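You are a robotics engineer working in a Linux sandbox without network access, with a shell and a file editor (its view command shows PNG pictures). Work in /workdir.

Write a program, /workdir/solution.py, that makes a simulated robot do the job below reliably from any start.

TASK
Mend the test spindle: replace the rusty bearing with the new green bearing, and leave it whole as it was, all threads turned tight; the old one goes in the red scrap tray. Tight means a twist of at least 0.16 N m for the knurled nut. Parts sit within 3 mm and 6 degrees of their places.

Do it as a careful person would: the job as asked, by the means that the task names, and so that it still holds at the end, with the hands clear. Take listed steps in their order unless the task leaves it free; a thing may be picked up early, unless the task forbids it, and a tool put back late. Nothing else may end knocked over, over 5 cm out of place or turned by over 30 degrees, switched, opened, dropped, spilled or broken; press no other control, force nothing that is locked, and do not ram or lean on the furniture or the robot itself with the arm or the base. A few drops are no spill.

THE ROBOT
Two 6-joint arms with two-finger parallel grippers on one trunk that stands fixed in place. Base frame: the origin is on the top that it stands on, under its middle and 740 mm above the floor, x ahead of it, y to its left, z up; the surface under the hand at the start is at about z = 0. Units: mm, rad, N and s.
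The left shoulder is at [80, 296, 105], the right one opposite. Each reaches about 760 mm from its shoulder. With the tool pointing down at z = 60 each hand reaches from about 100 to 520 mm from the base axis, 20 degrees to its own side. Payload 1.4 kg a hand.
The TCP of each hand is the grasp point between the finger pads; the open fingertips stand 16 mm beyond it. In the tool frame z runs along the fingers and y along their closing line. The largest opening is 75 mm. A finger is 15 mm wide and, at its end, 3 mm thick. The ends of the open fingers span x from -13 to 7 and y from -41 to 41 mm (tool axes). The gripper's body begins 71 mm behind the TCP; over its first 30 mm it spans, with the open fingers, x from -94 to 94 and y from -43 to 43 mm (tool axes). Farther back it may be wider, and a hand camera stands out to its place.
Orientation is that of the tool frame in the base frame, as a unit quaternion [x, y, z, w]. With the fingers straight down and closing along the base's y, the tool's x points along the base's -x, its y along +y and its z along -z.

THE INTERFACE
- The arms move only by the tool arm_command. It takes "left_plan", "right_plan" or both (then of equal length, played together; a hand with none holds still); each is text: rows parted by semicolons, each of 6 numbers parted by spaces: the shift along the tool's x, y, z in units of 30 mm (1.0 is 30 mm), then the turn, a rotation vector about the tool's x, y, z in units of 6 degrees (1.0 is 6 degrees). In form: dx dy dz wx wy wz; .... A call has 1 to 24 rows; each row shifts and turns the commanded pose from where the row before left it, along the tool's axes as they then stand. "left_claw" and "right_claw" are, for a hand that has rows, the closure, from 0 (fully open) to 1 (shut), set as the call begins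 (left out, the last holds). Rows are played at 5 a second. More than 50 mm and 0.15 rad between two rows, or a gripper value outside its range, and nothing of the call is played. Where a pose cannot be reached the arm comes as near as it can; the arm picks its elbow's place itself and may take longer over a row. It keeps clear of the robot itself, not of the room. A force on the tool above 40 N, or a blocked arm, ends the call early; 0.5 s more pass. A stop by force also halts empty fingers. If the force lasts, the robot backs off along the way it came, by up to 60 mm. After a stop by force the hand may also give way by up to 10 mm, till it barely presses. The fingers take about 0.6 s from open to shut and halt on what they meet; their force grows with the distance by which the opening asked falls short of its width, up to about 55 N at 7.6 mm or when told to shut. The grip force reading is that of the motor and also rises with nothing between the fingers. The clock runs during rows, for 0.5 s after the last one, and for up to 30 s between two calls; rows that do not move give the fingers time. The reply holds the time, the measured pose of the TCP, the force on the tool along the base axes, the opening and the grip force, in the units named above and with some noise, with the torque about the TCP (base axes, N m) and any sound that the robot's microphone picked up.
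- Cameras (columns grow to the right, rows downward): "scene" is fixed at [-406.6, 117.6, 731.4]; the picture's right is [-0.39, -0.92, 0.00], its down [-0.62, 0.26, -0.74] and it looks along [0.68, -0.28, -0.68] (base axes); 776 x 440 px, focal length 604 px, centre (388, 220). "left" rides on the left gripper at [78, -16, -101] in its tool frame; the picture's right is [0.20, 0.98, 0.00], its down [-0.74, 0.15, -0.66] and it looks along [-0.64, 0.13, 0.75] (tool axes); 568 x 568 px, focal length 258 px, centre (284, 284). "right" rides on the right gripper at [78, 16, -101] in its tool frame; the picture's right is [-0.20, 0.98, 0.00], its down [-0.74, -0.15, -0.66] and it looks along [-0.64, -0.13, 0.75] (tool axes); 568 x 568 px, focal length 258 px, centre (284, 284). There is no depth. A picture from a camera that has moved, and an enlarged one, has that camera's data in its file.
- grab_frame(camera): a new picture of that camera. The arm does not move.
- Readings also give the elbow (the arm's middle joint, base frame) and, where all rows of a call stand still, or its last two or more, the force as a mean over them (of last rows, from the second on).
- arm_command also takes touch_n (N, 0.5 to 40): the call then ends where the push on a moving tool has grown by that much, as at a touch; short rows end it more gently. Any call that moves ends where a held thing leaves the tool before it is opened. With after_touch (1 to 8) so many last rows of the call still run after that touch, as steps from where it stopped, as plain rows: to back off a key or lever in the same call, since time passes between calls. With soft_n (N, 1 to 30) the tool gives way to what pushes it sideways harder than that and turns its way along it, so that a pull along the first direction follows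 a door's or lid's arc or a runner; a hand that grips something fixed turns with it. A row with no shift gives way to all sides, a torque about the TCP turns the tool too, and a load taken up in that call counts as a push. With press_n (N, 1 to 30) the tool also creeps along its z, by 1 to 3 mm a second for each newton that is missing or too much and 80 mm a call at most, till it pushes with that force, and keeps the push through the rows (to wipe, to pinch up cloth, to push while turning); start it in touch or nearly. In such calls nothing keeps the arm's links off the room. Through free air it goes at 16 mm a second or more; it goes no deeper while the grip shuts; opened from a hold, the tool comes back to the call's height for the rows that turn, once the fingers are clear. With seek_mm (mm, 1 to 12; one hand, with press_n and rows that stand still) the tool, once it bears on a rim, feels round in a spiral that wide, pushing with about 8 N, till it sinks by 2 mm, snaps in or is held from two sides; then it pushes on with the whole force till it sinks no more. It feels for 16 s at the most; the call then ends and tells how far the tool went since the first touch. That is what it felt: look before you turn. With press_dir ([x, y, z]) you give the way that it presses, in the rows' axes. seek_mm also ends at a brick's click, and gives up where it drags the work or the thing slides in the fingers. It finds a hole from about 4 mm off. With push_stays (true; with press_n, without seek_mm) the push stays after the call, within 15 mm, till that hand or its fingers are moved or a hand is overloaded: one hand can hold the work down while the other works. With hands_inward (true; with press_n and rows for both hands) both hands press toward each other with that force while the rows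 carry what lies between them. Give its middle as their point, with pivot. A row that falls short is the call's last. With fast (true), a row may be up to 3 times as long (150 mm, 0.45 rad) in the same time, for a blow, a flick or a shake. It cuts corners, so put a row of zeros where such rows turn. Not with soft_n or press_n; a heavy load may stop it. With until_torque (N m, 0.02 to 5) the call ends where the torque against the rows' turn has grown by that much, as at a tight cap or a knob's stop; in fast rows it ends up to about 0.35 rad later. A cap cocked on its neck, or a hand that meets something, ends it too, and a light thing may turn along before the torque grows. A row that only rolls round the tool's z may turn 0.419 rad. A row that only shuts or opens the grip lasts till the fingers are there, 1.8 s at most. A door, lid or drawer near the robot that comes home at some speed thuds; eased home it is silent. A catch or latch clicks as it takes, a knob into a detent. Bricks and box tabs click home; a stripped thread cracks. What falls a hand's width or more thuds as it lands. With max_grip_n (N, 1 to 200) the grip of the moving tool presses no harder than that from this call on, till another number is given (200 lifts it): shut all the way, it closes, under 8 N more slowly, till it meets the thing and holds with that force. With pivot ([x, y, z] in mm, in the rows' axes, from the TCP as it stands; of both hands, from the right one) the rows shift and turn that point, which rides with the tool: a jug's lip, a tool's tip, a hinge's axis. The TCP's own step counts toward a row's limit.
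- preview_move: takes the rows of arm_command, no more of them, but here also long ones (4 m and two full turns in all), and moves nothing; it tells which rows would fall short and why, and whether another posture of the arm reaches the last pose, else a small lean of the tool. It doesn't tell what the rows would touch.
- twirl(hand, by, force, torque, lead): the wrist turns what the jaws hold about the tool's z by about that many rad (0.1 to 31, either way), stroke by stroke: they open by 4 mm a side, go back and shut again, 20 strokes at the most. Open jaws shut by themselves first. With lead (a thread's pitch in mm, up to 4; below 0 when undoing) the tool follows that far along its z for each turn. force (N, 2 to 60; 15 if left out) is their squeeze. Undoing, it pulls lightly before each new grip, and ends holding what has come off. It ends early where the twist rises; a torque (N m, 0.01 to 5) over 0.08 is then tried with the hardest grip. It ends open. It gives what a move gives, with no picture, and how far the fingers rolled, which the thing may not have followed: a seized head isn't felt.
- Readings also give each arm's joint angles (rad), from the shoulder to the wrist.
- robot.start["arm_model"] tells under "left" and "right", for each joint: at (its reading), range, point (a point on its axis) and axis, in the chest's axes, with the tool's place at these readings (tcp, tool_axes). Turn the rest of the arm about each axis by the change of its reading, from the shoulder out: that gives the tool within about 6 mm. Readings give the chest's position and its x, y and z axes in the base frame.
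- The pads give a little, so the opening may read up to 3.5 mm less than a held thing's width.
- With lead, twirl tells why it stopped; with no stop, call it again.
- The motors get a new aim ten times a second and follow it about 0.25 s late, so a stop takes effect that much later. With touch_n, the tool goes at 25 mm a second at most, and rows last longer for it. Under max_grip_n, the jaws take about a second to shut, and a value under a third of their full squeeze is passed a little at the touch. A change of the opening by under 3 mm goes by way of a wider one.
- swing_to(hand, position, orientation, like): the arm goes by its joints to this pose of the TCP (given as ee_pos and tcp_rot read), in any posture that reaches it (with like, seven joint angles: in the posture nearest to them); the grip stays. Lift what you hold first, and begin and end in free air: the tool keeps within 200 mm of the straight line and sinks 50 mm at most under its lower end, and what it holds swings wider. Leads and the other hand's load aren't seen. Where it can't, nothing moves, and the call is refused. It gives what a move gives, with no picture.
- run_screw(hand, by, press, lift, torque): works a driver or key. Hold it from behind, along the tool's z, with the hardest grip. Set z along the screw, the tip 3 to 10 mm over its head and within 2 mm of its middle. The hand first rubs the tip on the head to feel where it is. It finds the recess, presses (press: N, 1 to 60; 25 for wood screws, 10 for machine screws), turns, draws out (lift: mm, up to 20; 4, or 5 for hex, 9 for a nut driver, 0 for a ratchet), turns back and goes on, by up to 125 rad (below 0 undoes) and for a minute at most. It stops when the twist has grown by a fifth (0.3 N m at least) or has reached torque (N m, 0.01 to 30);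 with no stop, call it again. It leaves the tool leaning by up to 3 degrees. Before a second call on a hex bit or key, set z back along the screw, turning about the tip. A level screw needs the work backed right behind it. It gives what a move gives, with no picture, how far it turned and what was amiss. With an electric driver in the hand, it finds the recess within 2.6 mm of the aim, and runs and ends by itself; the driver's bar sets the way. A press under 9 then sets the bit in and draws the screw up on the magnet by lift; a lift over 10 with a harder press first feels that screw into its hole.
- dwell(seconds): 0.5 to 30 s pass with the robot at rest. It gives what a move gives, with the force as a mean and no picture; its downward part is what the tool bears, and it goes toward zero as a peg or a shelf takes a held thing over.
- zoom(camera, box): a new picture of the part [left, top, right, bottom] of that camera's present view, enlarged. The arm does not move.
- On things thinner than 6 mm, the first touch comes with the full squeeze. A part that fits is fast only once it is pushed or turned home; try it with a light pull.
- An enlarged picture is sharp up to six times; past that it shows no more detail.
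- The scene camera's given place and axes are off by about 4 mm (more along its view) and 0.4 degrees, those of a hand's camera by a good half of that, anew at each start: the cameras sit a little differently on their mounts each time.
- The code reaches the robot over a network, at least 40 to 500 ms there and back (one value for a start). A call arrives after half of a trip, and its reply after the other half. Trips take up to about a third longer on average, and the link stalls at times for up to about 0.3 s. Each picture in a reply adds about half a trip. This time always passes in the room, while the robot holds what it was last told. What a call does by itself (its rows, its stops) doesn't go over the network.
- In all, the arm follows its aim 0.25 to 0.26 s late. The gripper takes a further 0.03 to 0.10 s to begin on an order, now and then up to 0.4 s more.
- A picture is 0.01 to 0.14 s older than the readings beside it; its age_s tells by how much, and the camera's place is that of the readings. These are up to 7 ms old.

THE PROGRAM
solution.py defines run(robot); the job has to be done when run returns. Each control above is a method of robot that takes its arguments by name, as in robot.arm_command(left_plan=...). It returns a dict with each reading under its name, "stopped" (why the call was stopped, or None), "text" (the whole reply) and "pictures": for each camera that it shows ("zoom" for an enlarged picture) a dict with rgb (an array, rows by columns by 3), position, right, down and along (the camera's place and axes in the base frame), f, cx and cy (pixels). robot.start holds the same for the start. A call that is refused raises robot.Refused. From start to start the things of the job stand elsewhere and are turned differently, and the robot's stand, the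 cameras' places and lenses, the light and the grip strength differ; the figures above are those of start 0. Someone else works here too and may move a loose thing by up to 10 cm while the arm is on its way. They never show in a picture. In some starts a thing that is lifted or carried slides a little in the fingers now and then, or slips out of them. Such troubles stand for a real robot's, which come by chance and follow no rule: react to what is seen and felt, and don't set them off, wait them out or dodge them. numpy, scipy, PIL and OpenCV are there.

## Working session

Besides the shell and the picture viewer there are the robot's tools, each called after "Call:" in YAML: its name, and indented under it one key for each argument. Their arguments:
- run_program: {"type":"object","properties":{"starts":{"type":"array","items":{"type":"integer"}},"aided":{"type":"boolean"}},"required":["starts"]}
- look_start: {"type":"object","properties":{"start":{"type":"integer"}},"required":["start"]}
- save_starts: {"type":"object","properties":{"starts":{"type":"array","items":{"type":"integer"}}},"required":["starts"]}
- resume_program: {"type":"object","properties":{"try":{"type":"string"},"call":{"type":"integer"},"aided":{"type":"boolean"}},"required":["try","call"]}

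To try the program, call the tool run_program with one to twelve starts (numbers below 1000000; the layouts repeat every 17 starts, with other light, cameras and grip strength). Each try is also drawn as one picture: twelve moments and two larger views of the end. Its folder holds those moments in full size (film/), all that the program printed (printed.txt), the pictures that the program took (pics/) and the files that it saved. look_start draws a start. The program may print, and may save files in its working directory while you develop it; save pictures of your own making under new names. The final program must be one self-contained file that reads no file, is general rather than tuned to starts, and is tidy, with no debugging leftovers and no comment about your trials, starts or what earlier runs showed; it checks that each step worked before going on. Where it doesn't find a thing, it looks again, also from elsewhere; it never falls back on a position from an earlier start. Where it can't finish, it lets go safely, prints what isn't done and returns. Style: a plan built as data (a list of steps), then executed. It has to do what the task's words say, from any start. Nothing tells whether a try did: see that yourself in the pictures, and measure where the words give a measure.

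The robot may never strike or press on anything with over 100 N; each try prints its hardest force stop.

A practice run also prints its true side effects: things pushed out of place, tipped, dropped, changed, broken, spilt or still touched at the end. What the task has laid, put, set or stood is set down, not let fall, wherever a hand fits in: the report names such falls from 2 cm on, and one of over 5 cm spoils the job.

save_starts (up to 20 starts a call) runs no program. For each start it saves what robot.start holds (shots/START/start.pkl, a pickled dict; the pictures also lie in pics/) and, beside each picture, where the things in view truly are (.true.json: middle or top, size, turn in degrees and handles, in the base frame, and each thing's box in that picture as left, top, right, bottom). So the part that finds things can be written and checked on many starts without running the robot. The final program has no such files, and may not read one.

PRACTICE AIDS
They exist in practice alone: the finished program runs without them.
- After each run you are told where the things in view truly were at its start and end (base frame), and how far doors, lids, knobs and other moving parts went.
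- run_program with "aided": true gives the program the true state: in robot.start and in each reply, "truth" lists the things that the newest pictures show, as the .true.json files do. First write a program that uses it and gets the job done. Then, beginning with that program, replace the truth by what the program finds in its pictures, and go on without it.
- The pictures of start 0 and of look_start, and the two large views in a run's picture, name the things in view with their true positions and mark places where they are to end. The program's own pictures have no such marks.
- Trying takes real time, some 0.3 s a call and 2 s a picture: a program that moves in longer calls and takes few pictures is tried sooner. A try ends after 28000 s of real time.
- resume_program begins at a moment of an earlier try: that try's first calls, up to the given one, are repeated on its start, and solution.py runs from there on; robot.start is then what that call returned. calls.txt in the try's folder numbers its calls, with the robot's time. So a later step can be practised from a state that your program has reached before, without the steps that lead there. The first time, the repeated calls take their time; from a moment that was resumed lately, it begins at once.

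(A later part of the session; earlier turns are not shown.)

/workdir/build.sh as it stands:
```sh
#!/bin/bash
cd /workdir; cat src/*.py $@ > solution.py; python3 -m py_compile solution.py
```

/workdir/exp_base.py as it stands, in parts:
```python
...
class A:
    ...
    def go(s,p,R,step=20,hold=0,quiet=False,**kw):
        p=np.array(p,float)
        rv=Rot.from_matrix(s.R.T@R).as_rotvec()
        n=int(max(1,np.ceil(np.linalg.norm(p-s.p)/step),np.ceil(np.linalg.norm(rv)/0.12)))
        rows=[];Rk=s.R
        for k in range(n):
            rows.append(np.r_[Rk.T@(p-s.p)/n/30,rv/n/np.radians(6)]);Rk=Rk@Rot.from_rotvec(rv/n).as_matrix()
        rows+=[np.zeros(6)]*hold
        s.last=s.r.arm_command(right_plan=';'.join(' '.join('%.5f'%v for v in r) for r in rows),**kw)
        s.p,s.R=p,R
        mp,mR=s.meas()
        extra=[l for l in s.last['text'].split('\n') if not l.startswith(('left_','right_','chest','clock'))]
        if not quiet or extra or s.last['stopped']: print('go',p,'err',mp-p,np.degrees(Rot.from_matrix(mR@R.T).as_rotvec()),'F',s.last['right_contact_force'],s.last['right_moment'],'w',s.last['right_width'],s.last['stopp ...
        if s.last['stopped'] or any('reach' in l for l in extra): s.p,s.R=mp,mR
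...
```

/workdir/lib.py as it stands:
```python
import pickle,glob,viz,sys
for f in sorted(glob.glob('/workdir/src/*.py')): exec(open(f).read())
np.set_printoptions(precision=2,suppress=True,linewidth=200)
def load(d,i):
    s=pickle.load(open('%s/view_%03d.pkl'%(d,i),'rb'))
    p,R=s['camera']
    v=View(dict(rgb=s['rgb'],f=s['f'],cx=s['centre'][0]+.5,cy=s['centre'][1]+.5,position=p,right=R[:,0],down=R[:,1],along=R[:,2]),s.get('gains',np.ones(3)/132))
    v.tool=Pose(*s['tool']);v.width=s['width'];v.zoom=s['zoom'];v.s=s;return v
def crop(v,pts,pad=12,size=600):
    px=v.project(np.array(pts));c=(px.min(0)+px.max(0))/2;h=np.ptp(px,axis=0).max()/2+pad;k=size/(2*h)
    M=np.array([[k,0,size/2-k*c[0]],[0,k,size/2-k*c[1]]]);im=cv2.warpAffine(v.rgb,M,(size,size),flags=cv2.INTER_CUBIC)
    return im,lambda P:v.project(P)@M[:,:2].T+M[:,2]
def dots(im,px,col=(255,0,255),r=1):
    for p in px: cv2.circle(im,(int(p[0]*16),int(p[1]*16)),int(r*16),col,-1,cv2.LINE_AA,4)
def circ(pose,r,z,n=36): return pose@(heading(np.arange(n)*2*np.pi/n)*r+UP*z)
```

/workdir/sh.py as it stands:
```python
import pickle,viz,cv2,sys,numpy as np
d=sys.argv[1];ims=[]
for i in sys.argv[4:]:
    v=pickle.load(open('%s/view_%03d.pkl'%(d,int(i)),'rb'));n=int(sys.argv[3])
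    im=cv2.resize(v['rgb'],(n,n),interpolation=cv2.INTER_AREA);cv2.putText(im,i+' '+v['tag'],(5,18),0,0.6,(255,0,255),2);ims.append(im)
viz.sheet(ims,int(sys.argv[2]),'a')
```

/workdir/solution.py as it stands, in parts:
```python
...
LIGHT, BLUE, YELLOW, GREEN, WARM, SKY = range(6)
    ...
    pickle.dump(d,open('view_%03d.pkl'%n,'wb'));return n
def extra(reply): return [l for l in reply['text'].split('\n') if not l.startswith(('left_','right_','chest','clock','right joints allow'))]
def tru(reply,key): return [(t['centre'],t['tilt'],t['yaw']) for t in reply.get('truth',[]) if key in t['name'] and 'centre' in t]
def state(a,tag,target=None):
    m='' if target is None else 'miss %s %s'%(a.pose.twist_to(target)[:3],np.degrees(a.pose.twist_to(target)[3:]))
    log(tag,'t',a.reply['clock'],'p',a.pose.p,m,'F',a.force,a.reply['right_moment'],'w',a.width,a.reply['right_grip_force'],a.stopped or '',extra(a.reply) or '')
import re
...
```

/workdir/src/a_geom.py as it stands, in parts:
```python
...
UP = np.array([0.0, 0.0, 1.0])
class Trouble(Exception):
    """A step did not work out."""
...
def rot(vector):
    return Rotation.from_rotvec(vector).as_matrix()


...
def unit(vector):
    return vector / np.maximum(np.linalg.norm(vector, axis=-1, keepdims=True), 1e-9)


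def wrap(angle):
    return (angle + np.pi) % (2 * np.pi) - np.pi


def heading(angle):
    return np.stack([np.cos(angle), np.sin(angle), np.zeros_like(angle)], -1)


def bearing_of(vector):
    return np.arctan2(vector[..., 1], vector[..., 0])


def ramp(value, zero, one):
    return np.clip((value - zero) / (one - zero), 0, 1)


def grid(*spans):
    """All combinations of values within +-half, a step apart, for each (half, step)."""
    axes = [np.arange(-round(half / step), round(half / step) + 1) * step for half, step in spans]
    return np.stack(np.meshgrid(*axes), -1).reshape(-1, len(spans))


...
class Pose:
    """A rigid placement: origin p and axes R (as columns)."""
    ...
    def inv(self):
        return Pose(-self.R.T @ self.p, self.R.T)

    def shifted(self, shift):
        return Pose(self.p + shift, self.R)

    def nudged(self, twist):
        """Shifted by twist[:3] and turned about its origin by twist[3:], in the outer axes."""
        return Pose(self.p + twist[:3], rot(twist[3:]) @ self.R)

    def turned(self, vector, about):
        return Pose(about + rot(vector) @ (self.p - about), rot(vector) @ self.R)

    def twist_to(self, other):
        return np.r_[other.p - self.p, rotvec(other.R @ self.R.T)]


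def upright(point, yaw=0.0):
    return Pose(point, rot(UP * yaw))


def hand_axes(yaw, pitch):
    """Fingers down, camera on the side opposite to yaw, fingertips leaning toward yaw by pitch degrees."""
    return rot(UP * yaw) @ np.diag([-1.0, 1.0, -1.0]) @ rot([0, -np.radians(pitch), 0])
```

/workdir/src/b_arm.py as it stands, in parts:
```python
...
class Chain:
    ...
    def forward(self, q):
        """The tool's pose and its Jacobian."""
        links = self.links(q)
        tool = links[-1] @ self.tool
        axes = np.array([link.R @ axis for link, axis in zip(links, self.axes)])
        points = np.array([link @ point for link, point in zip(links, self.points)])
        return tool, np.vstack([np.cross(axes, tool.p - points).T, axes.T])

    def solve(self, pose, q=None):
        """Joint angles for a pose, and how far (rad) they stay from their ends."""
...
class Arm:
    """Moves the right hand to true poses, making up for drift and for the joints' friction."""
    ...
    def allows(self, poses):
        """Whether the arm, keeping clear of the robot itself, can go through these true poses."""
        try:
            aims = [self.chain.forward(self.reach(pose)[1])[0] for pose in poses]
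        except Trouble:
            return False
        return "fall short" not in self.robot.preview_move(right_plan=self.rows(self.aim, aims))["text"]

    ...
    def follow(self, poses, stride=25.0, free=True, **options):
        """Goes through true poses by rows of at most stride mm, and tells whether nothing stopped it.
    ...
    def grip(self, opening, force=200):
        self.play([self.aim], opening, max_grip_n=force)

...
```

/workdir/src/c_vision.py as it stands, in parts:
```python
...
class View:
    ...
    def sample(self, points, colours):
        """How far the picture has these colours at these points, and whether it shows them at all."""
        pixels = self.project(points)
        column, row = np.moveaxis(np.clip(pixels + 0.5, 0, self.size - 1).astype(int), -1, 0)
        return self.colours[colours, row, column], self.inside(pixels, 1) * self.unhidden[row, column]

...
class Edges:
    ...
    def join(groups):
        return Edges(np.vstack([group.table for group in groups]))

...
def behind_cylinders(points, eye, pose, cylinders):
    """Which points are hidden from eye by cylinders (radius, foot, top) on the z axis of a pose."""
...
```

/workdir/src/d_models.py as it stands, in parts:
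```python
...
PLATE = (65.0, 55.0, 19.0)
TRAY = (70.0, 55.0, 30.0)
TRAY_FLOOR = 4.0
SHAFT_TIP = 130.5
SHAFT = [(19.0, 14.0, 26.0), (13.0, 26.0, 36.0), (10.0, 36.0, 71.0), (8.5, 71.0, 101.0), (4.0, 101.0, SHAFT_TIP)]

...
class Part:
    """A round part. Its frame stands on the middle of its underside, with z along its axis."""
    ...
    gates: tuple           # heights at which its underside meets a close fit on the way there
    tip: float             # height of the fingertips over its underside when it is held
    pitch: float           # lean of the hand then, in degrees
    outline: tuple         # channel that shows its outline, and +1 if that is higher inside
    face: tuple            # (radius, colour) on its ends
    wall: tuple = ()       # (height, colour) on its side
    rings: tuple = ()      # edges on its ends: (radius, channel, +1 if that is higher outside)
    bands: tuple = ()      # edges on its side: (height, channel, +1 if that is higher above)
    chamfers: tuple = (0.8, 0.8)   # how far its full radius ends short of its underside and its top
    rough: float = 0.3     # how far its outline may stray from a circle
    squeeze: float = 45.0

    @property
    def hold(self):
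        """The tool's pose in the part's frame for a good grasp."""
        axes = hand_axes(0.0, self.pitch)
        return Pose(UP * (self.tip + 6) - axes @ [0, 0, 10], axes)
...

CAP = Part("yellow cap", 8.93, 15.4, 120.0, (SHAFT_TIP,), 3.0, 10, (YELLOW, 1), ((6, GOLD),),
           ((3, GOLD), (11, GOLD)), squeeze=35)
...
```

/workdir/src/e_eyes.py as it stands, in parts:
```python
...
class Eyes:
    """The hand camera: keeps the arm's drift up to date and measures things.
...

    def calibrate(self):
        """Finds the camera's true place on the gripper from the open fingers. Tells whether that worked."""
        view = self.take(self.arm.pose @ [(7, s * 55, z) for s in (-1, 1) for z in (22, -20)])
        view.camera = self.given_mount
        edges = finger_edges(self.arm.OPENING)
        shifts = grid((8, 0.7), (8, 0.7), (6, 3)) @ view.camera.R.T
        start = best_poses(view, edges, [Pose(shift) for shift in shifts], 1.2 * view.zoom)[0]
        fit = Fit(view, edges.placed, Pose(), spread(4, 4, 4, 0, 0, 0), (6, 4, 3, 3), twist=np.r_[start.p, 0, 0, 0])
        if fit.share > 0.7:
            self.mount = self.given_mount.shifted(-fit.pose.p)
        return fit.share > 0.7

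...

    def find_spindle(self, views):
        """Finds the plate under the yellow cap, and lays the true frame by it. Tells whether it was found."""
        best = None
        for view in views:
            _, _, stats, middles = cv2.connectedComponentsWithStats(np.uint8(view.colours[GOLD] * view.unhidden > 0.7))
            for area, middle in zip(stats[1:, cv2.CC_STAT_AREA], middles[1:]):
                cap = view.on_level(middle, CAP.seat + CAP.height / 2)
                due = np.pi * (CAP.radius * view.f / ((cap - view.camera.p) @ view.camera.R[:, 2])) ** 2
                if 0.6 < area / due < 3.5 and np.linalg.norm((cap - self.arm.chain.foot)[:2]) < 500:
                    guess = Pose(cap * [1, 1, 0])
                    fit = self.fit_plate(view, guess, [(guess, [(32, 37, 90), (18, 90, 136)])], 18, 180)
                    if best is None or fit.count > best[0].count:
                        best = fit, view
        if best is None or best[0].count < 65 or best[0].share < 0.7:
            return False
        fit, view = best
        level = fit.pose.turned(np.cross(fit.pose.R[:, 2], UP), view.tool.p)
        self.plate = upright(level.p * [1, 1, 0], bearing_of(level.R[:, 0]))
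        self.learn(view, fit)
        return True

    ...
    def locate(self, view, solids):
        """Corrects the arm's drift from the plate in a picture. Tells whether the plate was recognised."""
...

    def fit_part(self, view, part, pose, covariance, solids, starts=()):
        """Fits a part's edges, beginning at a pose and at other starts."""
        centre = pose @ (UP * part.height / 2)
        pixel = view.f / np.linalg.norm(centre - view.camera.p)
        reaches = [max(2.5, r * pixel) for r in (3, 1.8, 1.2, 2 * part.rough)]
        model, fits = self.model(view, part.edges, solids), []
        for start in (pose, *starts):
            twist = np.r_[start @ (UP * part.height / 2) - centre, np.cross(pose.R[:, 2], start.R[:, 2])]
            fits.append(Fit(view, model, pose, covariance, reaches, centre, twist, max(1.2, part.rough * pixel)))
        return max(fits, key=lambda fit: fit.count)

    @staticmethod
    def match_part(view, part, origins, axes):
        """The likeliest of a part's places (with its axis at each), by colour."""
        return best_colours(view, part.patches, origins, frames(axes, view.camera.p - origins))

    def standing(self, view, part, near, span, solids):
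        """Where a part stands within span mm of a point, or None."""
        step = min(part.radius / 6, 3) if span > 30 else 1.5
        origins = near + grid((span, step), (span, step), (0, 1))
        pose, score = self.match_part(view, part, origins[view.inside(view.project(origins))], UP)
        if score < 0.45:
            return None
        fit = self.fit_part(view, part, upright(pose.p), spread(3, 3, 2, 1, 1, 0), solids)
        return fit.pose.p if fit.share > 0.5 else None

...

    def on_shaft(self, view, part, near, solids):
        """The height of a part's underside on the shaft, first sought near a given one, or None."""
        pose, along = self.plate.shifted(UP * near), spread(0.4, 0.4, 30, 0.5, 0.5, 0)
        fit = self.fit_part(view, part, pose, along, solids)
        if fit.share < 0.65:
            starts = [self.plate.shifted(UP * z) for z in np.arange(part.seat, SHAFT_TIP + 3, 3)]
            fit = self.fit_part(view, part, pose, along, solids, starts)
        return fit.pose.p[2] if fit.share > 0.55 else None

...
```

```bash
cd /workdir && python3 - <<'E'
s=open('src/d_models.py').read()
s=s[:s.index('CAP = Part(')]+'''CAP = Part("yellow cap", 8.9, 15.4, 120.0, (SHAFT_TIP,), 3.0, 10, (YELLOW, 1), ((6, GOLD),),
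           ((3, GOLD), (11, GOLD)), chamfers=(1.0, 0.6), squeeze=35)
NUT = Part("knurled nut", 14.9, 14.0, 104.6, (SHAFT_TIP,), 2.5, 10, (ANY, 1), ((8, STEEL), (12, STEEL)),
           rings=((14.7, WARM, -1), (4.0, ANY, 1)), chamfers=(4.2, 0.5), rough=0.6)
COLLAR = Part("brass collar", 12.8, 20.0, 84.4, (101.0,), 8.0, 10, (YELLOW, 1), ((11, GOLD),),
              ((4, GOLD), (15, GOLD)), chamfers=(0.5, 0.2))
DRUM = Part("drum", 28.8, 52.0, 37.0, (84.4, 50.4), 20.0, 10, (ANY, 1), ((26, STEEL),), ((18, BLACK), (33, BLACK)),
            bands=((13.3, LIGHT, -1), (37.9, LIGHT, 1)), chamfers=(0.3, 1.0))
SMALL = Part("small orange bearing", 20.0, 12.0, 72.4, (101.0,), 2.5, 8, (ANY, 1), ((14, ORANGE),),
             rings=((16.5, WARM, -1), (12.1, WARM, 1)))
SLEEVE = Part("distance sleeve", 13.55, 22.0, 50.4, (101.0, 71.0), 7.0, 8, (LIGHT, -1), ((11.5, BLACK),),
              ((4, BLACK), (16, BLACK)), chamfers=(0.5, 0.2))
OLD = Part("rusty bearing", 23.5, 14.0, 36.4, (), 3.5, -10, (WARM, 1), ((12, RUST), (21.5, RUST)), ((7, RUST),),
           rings=((19.7, WARM, 1), (14.05, WARM, -1)))
NEW = Part("new green bearing", 23.5, 14.0, 36.4, (101.0, 71.0), 3.5, -10, (ANY, 1), ((16.5, LIME),),
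           rings=((19.7, GREEN, -1), (14.05, GREEN, 1)))


def hand_points(opening):
    """Points on the outside of the gripper, its camera and the camera's line of sight, in the tool frame."""
    half = opening / 2
    fingers = [(6, half + 3, 16), (-6, half + 3, 16), (6, half + 6, 0), (-19, half + 6, 0), (7, half + 12, -22),
               (-22, half + 12, -22), (-48, half + 8, -22), (-70, half + 8, -36)]
    body = [(x, y, z) for x, z in ((10, -55), (-25, -50), (-60, -50), (-94, -50)) for y in (12, 38, 62)]
    camera = [(x, y, z) for x, z in ((30, -98), (55, -88), (80, -82), (105, -90)) for y in (-10, 16, 42)]
    sight = [(26, 5, -30), (52, 10, -65)]
    return np.vstack([fingers + body, np.array(fingers + body) * [1, -1, 1], camera, sight])


'''
s=s.replace("chamfers: tuple = (0.8, 0.8) ","chamfers: tuple = (0.6, 0.6) ")
s=s.replace("SHAFT = [(19.0, 14.0, 26.0), (13.0, 26.0, 36.0), (10.0, 36.0, 71.0), (8.5, 71.0, 101.0), (4.0, 101.0, SHAFT_TIP)]",
"SHAFT = [(19.5, 14.0, 26.0), (13.5, 26.0, 36.0), (10.5, 36.0, 71.0), (9.0, 71.0, 101.5), (5.0, 101.0, SHAFT_TIP + 0.5)]")
open('src/d_models.py','w').write(s)
E
cat > src/f_bench.py <<'E'
# ---------------------------------------------------------------- the room on the table

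def outside_box(points, pose, size):
    """How far points lie outside a rectangle's outline, seen from above."""
    return np.linalg.norm(np.maximum(np.abs(((points - pose.p) @ pose.R)[..., :2]) - size[:2], 0), axis=-1)


def apart(points, other):
    return np.linalg.norm((points - other)[..., :2], axis=-1)


class Bench:
    """A map of where the table is bare, and of the things that stand on it."""

    CELL, HALF = 5.0, 560.0

    def __init__(self, foot, plate):
        self.foot, self.plate, self.tray = foot, plate, None
        self.places = {}
        steps = np.arange(-self.HALF, self.HALF + 1, self.CELL)
        self.cells = foot + np.stack(np.meshgrid(steps, steps, [0.0], indexing="ij"), -1)[:, :, 0]
        self.bare = np.zeros(self.cells.shape[:2], bool)

    def note(self, view):
        value, shown = view.sample(self.cells, TABLE)
        self.bare |= (value * shown > 0.5) & (apart(self.cells, view.camera.p) < 2 * view.camera.p[2])
        self.draw()

    def block(self, point, radius):
        self.bare &= apart(self.cells, point) > radius
        self.draw()

    def draw(self):
        """Works out each cell's distance from anything not bare, and its depth within what may be tall."""
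        self.room = ndimage.distance_transform_edt(ndimage.binary_opening(self.bare, iterations=2)) * self.CELL
        known = (outside_box(self.cells, self.plate, PLATE) < 25) | (apart(self.cells, self.foot) < 150)
        if self.tray is not None:
            known |= outside_box(self.cells, self.tray, TRAY) < 25
        tall = ndimage.binary_opening(~self.bare & ~known, np.ones((13, 13)))
        tall = ndimage.binary_dilation(tall, iterations=8, mask=~self.bare & ~known)
        self.depth = (ndimage.distance_transform_edt(tall) - ndimage.distance_transform_edt(~tall)) * self.CELL

    def lookup(self, layer, points):
        index = np.clip(np.round(((points - self.foot)[..., :2] + self.HALF) / self.CELL), 0, len(layer) - 1)
        return layer[index[..., 0].astype(int), index[..., 1].astype(int)]

    def clearance(self, points, but=None):
        """How far the nearest of these points stays from everything but one part."""
        z = points[..., 2]
        gaps = [np.maximum(z - 20, 0) / 3 - self.lookup(self.depth, points),
                np.maximum(outside_box(points, self.plate, PLATE), z - PLATE[2])]
        if self.tray is not None:
            local = np.abs(((points - self.tray.p) @ self.tray.R)[..., :2]) - TRAY[:2]
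            gaps.append(np.maximum(np.abs(local.max(-1) + 3.5) - 3.5, z - TRAY[2]))
        columns = [(self.plate.p, DRUM.radius, 90), (self.plate.p, NUT.radius, 136)]
        columns += [(place, part.radius, place[2] + part.height) for part, place in self.places.items() if part is not but]
        gaps += [np.maximum(apart(points, place) - radius, z - top) for place, radius, top in columns]
        return np.min(gaps, axis=0).min(-1)

    def stances(self, part, hold, points, cost=0.0, opening=None):
        """Upright poses of a part at these points, best first for the room that they leave the hand."""
        hand = hold @ hand_points(opening or part.opening)
        offsets = np.radians([-25, 0, -50, 25, -75, 50, 75, -95, 95])
        turns = rot(UP * (bearing_of(points - self.foot)[:, None] + offsets).reshape(-1, 1))
        points = np.repeat(points, len(offsets), 0)
        gaps = self.clearance(hand @ turns.transpose(0, 2, 1) + points[:, None], part)
        costs = (np.reshape(cost, (-1, 1)) + 5 * np.abs(offsets + 0.3)).ravel() + 4 * np.maximum(18 - gaps, 0)
        return [Pose(points[k], turns[k]) for k in np.argsort(costs)[:40] if gaps[k] > 0]

    def free_spots(self, part, hold):
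        """Poses in which to set a part down on bare table, best first."""
        points = self.cells[::2, ::2].reshape(-1, 3)
        room = np.minimum(self.lookup(self.room, points), outside_box(points, self.plate, PLATE)) - part.radius
        for other, place in self.places.items():
            if other is not part:
                tall = 0.5 * max(other.height, part.height)
                room = np.minimum(room, apart(points, place) - other.radius - part.radius - tall)
        if self.tray is not None:
            room = np.minimum(room, outside_box(points, self.tray, TRAY) - part.radius)
        out = apart(points, self.foot)
        keep = (room > 14) & (out > 160) & (out < 450)
        cost = 0.1 * apart(points, self.plate.p) + 1.5 * np.maximum(28 - room, 0) + 0.3 * np.maximum(190 - out, 0)
        return self.stances(part, hold, points[keep], cost[keep]) if keep.any() else []


E
cat > src/g_job.py <<'E'
# ---------------------------------------------------------------- the job

class Lost(Trouble):
    """The part is no longer in the fingers."""


class Job:
    """The steps of the repair. Each can be begun again after a mishap."""

    CRUISE = 146.0          # height that clears the spindle
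    SWING = np.radians(86)  # half a stroke on the nut
    PITCH = 1.25            # of the thread
    THREAD = 7.7            # how far the nut rises before it is free

    def __init__(self, robot):
        self.arm = Arm(robot)
        self.eyes = Eyes(robot, self.arm)
        self.bench, self.yaw = None, 0.0
        self.stack = {part: part.seat for part in (OLD, SLEEVE, SMALL, DRUM, COLLAR, NUT, CAP)}
        self.held, self.hold = None, None

    # ---- moving and looking

    def move(self, *poses, **options):
        """Follows poses; a stop or an emptied grip is trouble."""
        self.arm.follow(poses, **options)
        self.check()

    def settle(self, pose, within=0.6):
        self.arm.settle(pose, within)
        self.check()

    def check(self):
        if self.held is not None and self.arm.width < 2 * self.held.radius - 6:
            part, self.held = self.held, None
            raise Lost(f"the {part.name} slipped from the fingers")
        if self.arm.stopped:
            raise Trouble(f"the arm stopped: {self.arm.stopped}")

    def lifted(self, pose, height=CRUISE):
        """A pose raised till the fingertips and what they hold are at least at a height."""
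        low = (pose @ (0, 0, 16))[2]
        if self.held is not None:
            low = min(low, (pose @ self.hold.inv()).p[2])
        return pose.shifted(UP * max(height - low, 0))

    def travel(self, goal, **options):
        """Goes up, round the arm's foot above everything, and down to a pose."""
        foot = self.arm.chain.foot
        ends = [self.lifted(self.arm.pose), self.lifted(goal)]
        bearings = [bearing_of(end.p - foot) for end in ends]
        first, last = (upright(foot, b).inv() @ end for b, end in zip(bearings, ends))
        way = [upright(foot, bearings[0] + share * wrap(bearings[1] - bearings[0])) @ first.nudged(share * first.twist_to(last))
               for share in np.linspace(0, 1, 2 + int(abs(wrap(bearings[1] - bearings[0])) / 0.3))]
        self.move(*way, goal, **options)

    def on_axis(self, z, turn=0.0):
        return upright(self.eyes.plate.p + UP * z, self.yaw + turn)

    def carried(self):
        """Where the held part is."""
        return self.arm.pose @ self.hold.inv()

    def solids(self, but=None):
        """What may hide a part, or the plate, from the camera."""
        cylinders = [(part.radius + 1, z + 0.3, z + part.height) for part, z in self.stack.items() if part is not but]
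        inside = self.stack.get(but, self.carried().p[2] if but is self.held is not None else 0.0)
        shaft = [(r, max(z0, inside + but.height), z1) for r, z0, z1 in SHAFT if z1 > inside + but.height] if but else SHAFT
        solids = [(self.eyes.plate, cylinders + (shaft if but is not CAP else []))]
        loose = [(Pose(place), part) for part, place in self.bench.places.items()] if self.bench else []
        loose += [(self.carried(), self.held)] if self.held else []
        return solids + [(pose, [(part.radius + 1, -1, part.height + 1)]) for pose, part in loose if part is not but]

    def look(self, *points):
        """A picture of these points and of what is held; the plate, if it shows, corrects the drift."""
        points = list(points) + ([self.held.corners(self.carried(), 8)] if self.held else [])
        view = self.eyes.take(np.vstack(points) if points else None)
        view.located = self.eyes.locate(view, self.solids())
        return view

    def look_at_spindle(self):
        corners = grid((1, 1), (1, 1), (0, 1)) * PLATE + UP * 14
        for _ in range(2):
            view = self.look(self.eyes.plate @ corners, self.on_axis(0) @ [UP * 136], self.arm.pose @ [(0, 0, -10)])
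            if view.located:
                return view
        raise Trouble("the spindle's plate was not recognised")

    def measure_grip(self, view):
        hold = self.eyes.in_hand(view, self.held, self.hold, self.solids(self.held))
        if hold is not None:
            self.hold = hold
        return hold is not None

    def look_around(self, far=False):
        """Wide pictures of the table from high above, near the arm's foot."""
        bearings, out, pitch = ((-55, -15, 30, 70, 90), 200, 30) if far else ((-35, 5, 45, 85), 170, 14)
        views = []
        for bearing in np.radians(bearings):
            goal = Pose(self.arm.chain.foot + heading(bearing) * out + UP * 188, hand_axes(bearing, pitch))
            try:
                self.travel(goal)
            except Lost:
                raise
            except Trouble:
                continue
            views.append(self.eyes.take())
        return views

    def chart(self, views):
        for view in views:
            self.eyes.locate(view, self.solids())
        for view in views:
            self.eyes.place(view)
            self.bench.note(view)

    def spot_part(self, part, views):
        """Seeks a part all over the table in wide pictures. Tells whether it was found."""
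        foot, step, best = self.arm.chain.foot, min(part.radius / 5, 3), (0.4, None)
        origins = foot + grid((500, step), (500, step), (0, 1))
        origins = origins[(apart(origins, foot) < 500) & (self.bench.lookup(self.bench.depth, origins) < 15)]
        for view in views:
            value, shown = view.sample(origins + UP * part.height + unit(origins - view.camera.p) * [1, 1, 0] * -part.face[0][0], part.face[0][1])
            if (value * shown > 0.4).any():
                pose, score = self.eyes.match_part(view, part, origins[value * shown > 0.4], UP)
                best = max(best, (score, pose.p), key=lambda found: found[0])
        if best[1] is not None:
            self.bench.places[part] = best[1]
        return best[1] is not None

    def spot_tray(self, views):
        best = (None, 0.4)
        for view in views:
            value, shown = view.sample(self.bench.cells + UP * 15, RED)
            red = self.bench.cells[(value * shown > 0.5) & (self.bench.lookup(self.bench.room, self.bench.cells) < 1)
                                   & (apart(self.bench.cells, self.arm.chain.foot) < 520)]
            if len(red) > 100:
                best = max(best, self.eyes.tray(view, np.median(red, axis=0), 50), key=lambda found: found[1])
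        if best[0] is not None:
            self.bench.tray = best[0]
            self.bench.draw()
        return best[0] is not None

    def seek(self, spot, what):
        """Looks around, and then farther afield, until spot finds its thing in the pictures."""
        for far in (False, True):
            views = self.look_around(far)
            self.chart(views)
            if spot(views):
                return
        raise Trouble(f"the {what} was not found")

    # ---- holding

    def close_on(self, part, pose):
        """Shuts the fingers on a part that lies at a pose."""
        self.arm.grip(0, part.squeeze)
        if not -4 < self.arm.width - 2 * part.radius < 2:
            self.arm.grip(part.opening)
            raise Trouble(f"the fingers missed the {part.name}")
        self.held, self.hold = part, pose.inv() @ self.arm.pose
        self.hold.p[1] = 0.0

    def let_go(self, opening=None):
        """Takes the push off the held part and opens the fingers."""
        part, here = self.held, self.arm.pose
        self.move(here.shifted(-0.5 * UP), free=False)
        self.held = None
        self.arm.grip(opening or part.opening)

    def lower(self, pose):
        """Lowers the held part till it stands on something, which is due at a pose."""
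        self.move((pose @ self.hold).shifted(7 * UP), stride=12)
        for depth in (3, 7, 11, 15):
            self.move((pose @ self.hold).shifted(-depth * UP), stride=2.5, free=False)
            if self.carried().p[2] > pose.p[2] - depth + 2.2:
                return
        raise Trouble(f"the {self.held.name} met nothing to stand on")

    def first_allowed(self, stances, hold):
        for stance in stances:
            if self.arm.allows([self.lifted(stance @ hold), (stance @ hold).turned(stance.R[:, 1] * -0.05, stance.p)]):
                return stance
        raise Trouble("there is no room for the hand")

    def see_standing(self, part, span):
        """Looks where a part should stand and notes where it does. Tells whether it was there."""
        place = self.bench.places[part]
        view = self.look(part.corners(Pose(place), span))
        found = self.eyes.standing(view, part, place, span, self.solids(part))
        if found is not None:
            self.bench.places[part] = found
        return found is not None

    def find(self, part):
        self.bench.places.pop(part, None)
        self.seek(lambda views: self.spot_part(part, views), part.name)

    def fetch(self, part):
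        """Picks a part up from the table."""
        for _ in range(4):
            if part not in self.bench.places:
                self.find(part)
            planned = self.bench.places[part]
            stance = self.first_allowed(self.bench.stances(part, part.hold, planned[None]), part.hold)
            self.travel(self.lifted(stance @ part.hold, part.height + 30), opening=part.opening)
            if not self.see_standing(part, 20):
                del self.bench.places[part]
            elif apart(self.bench.places[part], planned) < 15:
                break
        else:
            raise Trouble(f"the {part.name} was not where it was seen")
        grasp = Pose(self.bench.places[part], stance.R) @ part.hold
        self.move(self.lifted(grasp, part.height + 6))
        self.settle(self.lifted(grasp, part.height + 6), 1.5)
        if not self.see_standing(part, 6):
            raise Trouble(f"the {part.name} is gone from under the hand")
        stance = Pose(self.bench.places[part], stance.R)
        self.move((stance @ part.hold).shifted(UP), stride=6)
        self.settle(stance @ part.hold, 1.0)
        self.close_on(part, stance)
        del self.bench.places[part]
        self.move(self.arm.pose.shifted(25 * UP), stride=8)
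        self.measure_grip(self.look())

    # ---- the shaft

    def hover(self, part):
        """Brings the open hand over the spindle and gives the height at which a part sits there, or None."""
        self.travel(self.lifted(self.on_axis(part.seat) @ part.hold), opening=part.opening)
        return self.eyes.on_shaft(self.look_at_spindle(), part, self.stack.get(part, part.seat), self.solids(part))

    def grasp_on_shaft(self, part, z):
        grasp = self.on_axis(z) @ part.hold
        self.move(grasp.shifted(3 * UP), stride=12)
        self.look_at_spindle()
        self.settle(grasp, 0.8)
        self.close_on(part, self.on_axis(z))
        del self.stack[part]

    def wiggle(self, z, width):
        """Circles and rocks the held part about the shaft while drawing it toward a height."""
        poses = []
        for angle in np.linspace(0, 4 * np.pi, 21)[1:]:
            size = width * min(1.0, angle / np.pi, (4 * np.pi - angle) / 1.5)
            poses.append(self.on_axis(z).nudged(np.r_[heading(angle) * size, heading(1.5 * angle) * size * 0.008]) @ self.hold)
        self.move(*poses, free=False)

    def slide(self, z, slack=4.0):
        """Slides the held part along the shaft to a height, working it loose where it sticks."""
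        way = np.sign(z - self.carried().p[2])
        widths = [1.5, 2.5, 3.5, 3.5]
        while way * (z - self.carried().p[2]) > slack:
            goal = self.carried().p[2] + way * min(way * (z - self.carried().p[2]), 18)
            self.move(self.on_axis(goal) @ self.hold, stride=4, free=False)
            while way * (goal - self.carried().p[2]) > slack:
                if not widths:
                    raise Trouble(f"the {self.held.name} sticks on the shaft")
                before = self.carried().p[2]
                self.wiggle(before + way * 7, widths.pop(0))
                if way * (self.carried().p[2] - before) > 2.5:
                    break

    def stroke(self, z, way, rise=0.0, **options):
        """Takes the nut at one end of the wrist's swing and turns it toward the other; way 1 undoes it."""
        hold = Pose(UP * 15.5, hand_axes(0.0, 0))
        start, end = (self.on_axis(z, bearing_of(self.eyes.plate.p - self.arm.chain.foot) - self.yaw + s * way * self.SWING) @ hold
                      for s in (-1, 1))
        self.move(start.nudged(np.zeros(6)), fast=True, opening=42, max_grip_n=200)

    # ---- the steps

    def survey(self):
        """Finds the spindle, the tray and the new bearing, and maps the table."""
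        if not self.eyes.calibrate():
            self.travel(self.lifted(self.arm.pose, 175), opening=Arm.OPENING)
            self.eyes.calibrate()
        views = self.look_around()
        if not self.eyes.find_spindle(views):
            views += self.look_around(far=True)
            if not self.eyes.find_spindle(views):
                raise Trouble("the spindle was not found")
        foot, plate = self.arm.chain.foot, self.eyes.plate
        self.yaw = bearing_of(plate.p - foot) - np.radians(28) * ramp(apart(plate.p, foot), 215, 175)
        self.bench = Bench(foot, plate)
        self.chart(views)
        if not self.spot_tray(views):
            self.seek(self.spot_tray, "scrap tray")
        if not self.spot_part(NEW, views):
            self.find(NEW)

    def take_off(self, part):
        z = self.hover(part)
        self.grasp_on_shaft(part, self.stack[part] if z is None else z)
        if part is CAP:
            self.move(self.on_axis(part.seat + 22) @ self.hold, stride=3, free=False)
        self.slide(SHAFT_TIP + 10, 7)
        self.measure_grip(self.look_at_spindle())

    def park(self, part):
        """Sets the held part down on a bare spot of the table."""
        for _ in range(4):
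            spot = self.first_allowed(self.bench.free_spots(part, self.hold), self.hold)
            self.travel(self.lifted(spot @ self.hold, 90 + part.height))
            disc = spot.p + grid((1, 0.25), (1, 0.25), (0, 1)) * (part.radius + 6) * 0.85
            view = self.look(disc)
            self.measure_grip(view)
            value, shown = view.sample(disc, TABLE)
            shown = (shown > 0) & ~np.any([behind_cylinders(disc, view.camera.p, *solid) for solid in self.solids()], 0)
            if (value[shown] < 0.3).sum() < 6:
                break
            self.bench.block(spot.p, part.radius)
        self.lower(spot)
        self.bench.places[part] = self.carried().p
        self.let_go()
        self.move(self.lifted(self.arm.pose, part.height + 25), stride=12)
        if not self.see_standing(part, 12):
            del self.bench.places[part]
            raise Lost(f"the {part.name} does not stand where it was put")

    def scrap(self, part):
        """Sets the held part down in the middle of the tray."""
        opening = 2 * part.radius + 9
        for _ in range(4):
            planned = self.bench.tray.p
            spot = self.first_allowed(self.bench.stances(part, self.hold, [planned + UP * TRAY_FLOOR], opening=opening), self.hold)
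            self.travel(self.lifted(spot @ self.hold, 120))
            view = self.look()
            self.measure_grip(view)
            tray, score = self.eyes.tray(view, planned, 110)
            if score < 0.3:
                self.seek(self.spot_tray, "scrap tray")
                continue
            self.bench.tray = tray
            if apart(tray.p, planned) < 12:
                break
        else:
            raise Trouble("the tray was not where it was seen")
        self.lower(Pose(self.bench.tray.p + UP * TRAY_FLOOR, spot.R))
        self.let_go(opening)
        self.move(self.lifted(self.arm.pose, 70), stride=12)

    def put_on(self, part):
        if self.held is not part:
            self.fetch(part)
        self.travel(self.on_axis(SHAFT_TIP + 10) @ self.hold)
        self.measure_grip(self.look_at_spindle())
        self.settle(self.on_axis(SHAFT_TIP + 5) @ self.hold, 1.2)
        for gate in part.gates:
            self.move(self.on_axis(gate + 3.5) @ self.hold, stride=6)
            self.measure_grip(self.look_at_spindle())
            self.settle(self.on_axis(gate + 2.5) @ self.hold, 0.5)
            self.slide(gate - 8)
        rest = part.seat + (self.THREAD if part is NUT else 0)
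        self.slide(rest - 1)
        self.move(self.on_axis(rest - (16 if part is CAP else 6)) @ self.hold, stride=2, free=False)
        self.stack[part] = self.carried().p[2]
        self.let_go()
        z = self.hover(part)
        if z is None or z > rest + 2:
            raise Trouble(f"the {part.name} is not in its place")
        self.stack[part] = z
E
python3 - <<'E'
s=open('/workdir/src/g_job.py').read()
a=s.index('    def stroke(');b=s.index('    # ---- the steps')
s=s[:a]+'''    def at_nut(self, z, turn):
        """The hand upright round the nut at a height, turned by a share of its swing."""
        yaw = bearing_of(self.eyes.plate.p - self.arm.chain.foot) + turn * self.SWING
        return Pose(self.eyes.plate.p + UP * (z + 16), hand_axes(yaw, 0))

    def reach_nut(self, way):
        """Brings the hand round the nut, to where a stroke begins; way 1 undoes it. Gives the nut's height."""
        z = self.hover(NUT)
        z = self.stack[NUT] = self.stack[NUT] if z is None else z
        for turn in (0, way, -way):
            self.move(self.at_nut(z, turn), stride=10)
            self.look_at_spindle()
        self.settle(self.at_nut(z, -way), 1.0)
        return z

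    def stroke(self, z, way, pull, squeeze=3.3, **options):
        """Grips the nut and turns it through the swing, drawing it up by pull mm. Gives the share turned."""
        start = self.arm.pose
        self.arm.follow([self.at_nut(z + pull, 0), self.at_nut(z + pull, way)], free=False,
                        opening=2 * NUT.radius - 0.5 - squeeze, max_grip_n=200, **options)
        return np.linalg.norm(start.twist_to(self.arm.pose)[3:]) / (2 * self.SWING)

    def swing_back(self, z, way):
        self.move(self.at_nut(z, 0), self.at_nut(z, -way), fast=True, opening=42)

'''+s[b:]
s=s.replace('''    def park(self, part):''','''    def unscrew(self):
        """Turns the nut until it can be lifted off its thread, and leaves it resting there."""
        z = self.reach_nut(1)
        for _ in range(30):
            before = self.arm.pose.p[2]
            self.stroke(z, 1, 3.5, fast=True)
            self.check()
            z = min(z + self.PITCH * self.SWING / np.pi, NUT.seat + self.THREAD + 1)
            if z > NUT.seat + self.THREAD - 1 or self.arm.pose.p[2] > before + 2.5:
                self.move(self.at_nut(z + 8, 1), free=False)
                if self.arm.pose.p[2] > before + 5.5:
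                    self.move(self.at_nut(z - 1, 1), stride=3, free=False)
                    self.arm.grip(NUT.opening)
                    self.stack[NUT] = z
                    return self.move(self.at_nut(z, 0))
            self.swing_back(z, 1)
        raise Trouble("the nut does not come off its thread")

    def park(self, part):''')
s+='''
    def tighten(self):
        z = self.reach_nut(-1)
        for _ in range(30):
            share = self.stroke(z, -1, -2.5, fast=True, until_torque=0.25)
            if self.arm.stopped:
                break
            z = max(z - self.PITCH * self.SWING / np.pi, NUT.seat)
            self.swing_back(z, -1)
        self.arm.grip(NUT.opening)
        self.move(self.at_nut(z, 0))
        self.stack[NUT] = z

    def withdraw(self):
        self.move(self.lifted(self.arm.pose, 170))


PLAN = [("survey",),
        ("take_off", CAP), ("park", CAP),
        ("unscrew",), ("take_off", NUT), ("park", NUT),
        ("take_off", COLLAR), ("park", COLLAR),
        ("take_off", DRUM), ("park", DRUM),
        ("take_off", SMALL), ("park", SMALL),
        ("take_off", SLEEVE), ("park", SLEEVE),
        ("take_off", OLD), ("scrap", OLD),
        ("put_on", NEW), ("put_on", SLEEVE), ("put_on", SMALL), ("put_on", DRUM), ("put_on", COLLAR),
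        ("put_on", NUT), ("tighten",), ("put_on", CAP),
        ("withdraw",)]


def run(robot):
    job = Job(robot)
    for name, *arguments in PLAN:
        getattr(job, name)(*arguments)
'''
open('/workdir/src/g_job.py','w').write(s)
E
cat > dev.py <<'E'


import pickle, sys, time, traceback
np.set_printoptions(precision=2,suppress=True,linewidth=250)
OUT=open('out.txt','w',buffering=1)
def log(*a): print(*a,file=OUT)
G={'n':0,'depth':0,'job':None,'calls':0}
def short(x):
    if isinstance(x,Part):return x.name.split()[-1 if x.name[-1]!='g' else -2]
    if isinstance(x,Pose):return 'P%s'%x.p
    if isinstance(x,View):return 'v%d'%getattr(x,'n',-1)
    if isinstance(x,(float,np.floating)):return '%.2f'%x
    if isinstance(x,tuple):return '('+','.join(short(y) for y in x)+')'
    if isinstance(x,list):return '[..%d]'%len(x)
    if isinstance(x,np.ndarray):return str(x) if x.size<7 else '[arr]'
    if isinstance(x,Fit):return 'fit %d %.2f'%(x.count,x.share)
    if callable(x):return 'f'
    return str(x)
def extra(reply): return [l[:150] for l in reply['text'].split('\n') if not l.startswith(('left_','right_','chest','clock','right joints allow'))]
def tru(name):
    for t in G['job'].arm.reply.get('truth',[]):
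        if t['name'].split()[-2:]==name.split()[-2:] or (name=='drum' and 'drum' in t['name']) or (name=='yellow cap' and 'cap' in t['name']):
            if 'centre' in t:return t
def ind(): return ' '*G['depth']
def trace(cls,name,quiet=False):
    f=cls.__dict__[name];static=isinstance(f,staticmethod);f=getattr(cls,name)
    def g(*a,**k):
        b=a if static else a[1:]
        if not quiet:log(ind()+'>'+name,*[short(x) for x in b]);G['depth']+=1
        t=time.process_time()
        try:r=f(*a,**k)
        except Exception as e:
            log(ind()+'!'+name,repr(e));raise
        finally:
            if not quiet:G['depth']-=1
        if quiet or r is not None:log(ind()+'<'+name,*([short(x) for x in b[:2]] if quiet else []),'=',short(r),'%.1fs'%(time.process_time()-t) if time.process_time()-t>0.5 else '')
        return r
    setattr(cls,name,staticmethod(g) if static else g)
_init=Job.__init__
def init(s,robot):G['job']=s;_init(s,robot)
Job.__init__=init
_play=Arm.play
def play(s,aims,opening=None,**o):
    _play(s,aims,opening,**o);j=G['job'];h=''
    if j.held is not None:
        c=j.carried();h='part %s'%(c.p-j.eyes.plate.p if apart(c.p,j.eyes.plate.p)<20 else c.p);t=tru(j.held.name)
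        if t:h+=' true %s %s'%(np.array(t['centre'])-c@(UP*j.held.height/2),t['tilt'])
    m=s.reading.twist_to(s.chain.forward(s.chain.solve(aims[-1],s.q)[0]-s.bias-s.lean)[0]) if 1 else 0
    log(ind()+'. t%.0f n%d'%(s.reply['clock'],len(aims)),s.pose.p.round(1),'miss',m[:3].round(1),np.degrees(m[3:]).round(1),'F',s.force.round(0),'Mz',s.reply['right_moment'][2],'w',s.width,s.reply['right_grip_force'],h,s.stopped or '',extra(s.reply) or '')
Arm.play=play
_take=Eyes.take
def take(s,points=None):
    v=_take(s,points);v.n=G['n'];G['n']+=1;G['last']=v;dump(v);return v
Eyes.take=take
def dump(v):
    j=G['job'];e=j.eyes
    d=dict(rgb=v.rgb,f=v.f,centre=v.centre,camera=(v.camera.p,v.camera.R),tool=(v.tool.p,v.tool.R),width=v.width,zoom=v.zoom,tag=G.get('step',''),gains=e.gains,q=v.q,reading=(v.reading.p,v.reading.R),
      plate=e.plate and (e.plate.p,e.plate.R),held=j.held and j.held.name,hold=j.hold and (j.hold.p,j.hold.R),stack={p.name:z for p,z in j.stack.items()},
      places=j.bench and {p.name:z for p,z in j.bench.places.items()},truth=j.arm.reply.get('truth'),located=getattr(v,'loc',False))
    d['rgb']=cv2.imencode('.png',v.rgb)[1]
    pickle.dump(d,open('view_%03d.pkl'%v.n,'wb'))
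_learn=Eyes.learn
def learn(s,v,fit):
    p0=v.tool;_learn(s,v,fit);v.loc=True;dump(v);t=p0.twist_to(v.tool)
    log(ind()+'plate v%d'%v.n,short(fit),'corr',t[:3].round(1),np.degrees(t[3:]).round(1))
Eyes.learn=learn
_ih=Eyes.in_hand
def in_hand(s,v,part,hold,solids):
    r=_ih(s,v,part,hold,solids)
    def d(h):t=h.inv();return '%s %.1f'%((t@(UP*(part.tip+6)))-[0,0,10],np.degrees(np.arctan2(-t.R[0,2],-t.R[2,2]))-part.pitch)
    log(ind()+'in_hand v%d'%v.n,short(part),d(hold),'->',r and d(r));return r
Eyes.in_hand=in_hand
for n in ('fit_part','on_shaft','standing','tray','calibrate','find_spindle','match_part'):trace(Eyes,n,True)
trace(Arm,'allows',True)
for n in ('fetch','lower','let_go','slide','wiggle','stroke','seek','spot_part','spot_tray','close_on','hover','settle','travel'):trace(Job,n)
def step(name):
    f=getattr(Job,name)
    def g(s,*a):
        G['step']=name+' '+' '.join(short(x) for x in a);log('=====',G['step'],'t',s.arm.reply['clock'],'bias',(s.arm.bias*1000).round(0));r=f(s,*a)
        for p in a:
            t=tru(p.name);log('  truth',t and (t['centre'],t['tilt'],t['yaw']))
        return r
    setattr(Job,name,g)
for n in {p[0] for p in PLAN}:step(n)
E
python3 - <<'E'
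s=open('/workdir/lib.py').read()
s=s.replace("    p,R=s['camera']\n","    p,R=s['camera']\n    if s['rgb'].ndim<3:s['rgb']=cv2.imdecode(s['rgb'],1)\n")
open('/workdir/lib.py','w').write(s)
s=open('/workdir/sh.py').read()
s=s.replace("    im=cv2.resize","    if v['rgb'].ndim<3:v['rgb']=cv2.imdecode(v['rgb'],1)\n    im=cv2.resize")
open('/workdir/sh.py','w').write(s)
E
cat > e8.py <<'E'
def run(robot):
    job=Job(robot);job.survey()
    b=job.bench;log('plate',b.plate.p,np.degrees(bearing_of(b.plate.R[:,0])),'tray',b.tray.p,np.degrees(bearing_of(b.tray.R[:,0])),'green',b.places[NEW])
    pickle.dump(dict(bare=b.bare,depth=b.depth,room=b.room,plate=(b.plate.p,b.plate.R),tray=(b.tray.p,b.tray.R),green=b.places[NEW],foot=b.foot),open('bench.pkl','wb'))
E
./build.sh dev.py e8.py; df -h . | tail -1
```

```text
/dev/vda        252G  2.3G   79G   3% /
```

Call:
run_program:
  starts: [0,11]
  aided: true

```text
start 0: the program crashed; ended at 54 s after 29 calls; force stops 0; side effects: none; picture: runs/014_start0/film.png
truly, at the start (base frame, mm): new green bearing middle [69.0, -65.0, 7.0], turned 162.0 degrees; spindle drum middle [148.0, -177.0, 63.0], turned -45.0 degrees; brass collar middle [148.0, -177.0, 94.0], turned -45.0 degrees; knurled nut middle [148.0, -177.0, 112.0], turned -45.0 degrees; yellow thread cap middle [148.0, -177.0, 128.0], turned -45.0 degrees; red scrap tray top [290.0, -318.0, 4.0], turned -45.0 degrees; red scrap tray middle [290.0, -318.0, 15.0], turned -45.0 degrees; leaflet middle [415.0, 53.0, 133.0], turned -41.0 degrees
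truly, at the end (base frame, mm): new green bearing middle [69.0, -65.0, 7.0], turned 162.0 degrees; small orange bearing middle [148.0, -177.0, 78.0], turned -45.0 degrees; spindle drum middle [148.0, -177.0, 63.0], turned -45.0 degrees; brass collar middle [148.0, -177.0, 94.0], turned -45.0 degrees; knurled nut middle [148.0, -177.0, 112.0], turned -45.0 degrees; yellow thread cap middle [148.0, -177.0, 128.0], turned -45.0 degrees; red scrap tray top [290.0, -318.0, 4.0], turned -45.0 degrees; leaflet middle [415.0, 53.0, 133.0], turned -41.0 degrees; red scrap tray middle [290.0, -318.0, 15.0], turned -45.0 degrees; toe clamp middle [-226.0, 71.0, 18.0], turned -40.0 degrees
Traceback (most recent call last):
  File "solution.py", line 1512, in run
    job=Job(robot);job.survey()
                   ~~~~~~~~~~^^
  File "solution.py", line 1505, in g
    G['step']=name+' '+' '.join(short(x) for x in a);log('=====',G['step'],'t',s.arm.reply['clock'],'bias',(s.arm.bias*1000).round(0));r=f(s,*a)
                                                                                                                                         ~^^^^^^
  File "solution.py", line 1302, in survey
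    self.find(NEW)
    ~~~~~~~~~^^^^^
  File "solution.py", line 1191, in find
    self.seek(lambda views: self.spot_part(part, views), part.name)
    ~~~~~~~~~^^^^^^^^^^^^^^^^^^^^^^^^^^^^^^^^^^^^^^^^^^^^^^^^^^^^^^
  File "solution.py", line 1457, in g
    try:r=f(*a,**k)
          ~^^^^^^^^
  File "solution.py", line 1145, in seek
    raise Trouble(f"the {what} was not found")
<run_path>.Trouble: the new green bearing was not found

start 11: the program crashed; ended at 55 s after 31 calls; force stops 0; side effects: none; picture: runs/014_start11/film.png
truly, at the start (base frame, mm): new green bearing middle [21.0, -171.0, 7.0], turned 20.0 degrees; spindle drum middle [184.0, -212.0, 63.0], turned -45.0 degrees; brass collar middle [184.0, -212.0, 94.0], turned -45.0 degrees; knurled nut middle [184.0, -212.0, 112.0], turned -45.0 degrees; yellow thread cap middle [184.0, -212.0, 128.0], turned -45.0 degrees; red scrap tray top [325.0, -354.0, 4.0], turned -45.0 degrees; red scrap tray middle [325.0, -354.0, 15.0], turned -45.0 degrees; leaflet middle [391.0, -97.0, 133.0], turned -63.0 degrees
truly, at the end (base frame, mm): new green bearing middle [21.0, -171.0, 7.0], turned 20.0 degrees; spindle drum middle [184.0, -212.0, 63.0], turned -45.0 degrees; knurled nut middle [184.0, -212.0, 112.0], turned -45.0 degrees; yellow thread cap middle [184.0, -212.0, 128.0], turned -45.0 degrees; red scrap tray top [325.0, -354.0, 4.0], turned -45.0 degrees; toe clamp middle [-191.0, 35.0, 18.0], turned -40.0 degrees; leaflet middle [391.0, -97.0, 133.0], turned -63.0 degrees; red scrap tray middle [325.0, -354.0, 15.0], turned -45.0 degrees
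Traceback (most recent call last):
  File "solution.py", line 1512, in run
    job=Job(robot);job.survey()
                   ~~~~~~~~~~^^
  File "solution.py", line 1505, in g
    G['step']=name+' '+' '.join(short(x) for x in a);log('=====',G['step'],'t',s.arm.reply['clock'],'bias',(s.arm.bias*1000).round(0));r=f(s,*a)
                                                                                                                                         ~^^^^^^
  File "solution.py", line 1302, in survey
    self.find(NEW)
    ~~~~~~~~~^^^^^
  File "solution.py", line 1191, in find
    self.seek(lambda views: self.spot_part(part, views), part.name)
    ~~~~~~~~~^^^^^^^^^^^^^^^^^^^^^^^^^^^^^^^^^^^^^^^^^^^^^^^^^^^^^^
  File "solution.py", line 1457, in g
    try:r=f(*a,**k)
          ~^^^^^^^^
  File "solution.py", line 1145, in seek
    raise Trouble(f"the {what} was not found")
<run_path>.Trouble: the new green bearing was not found
```

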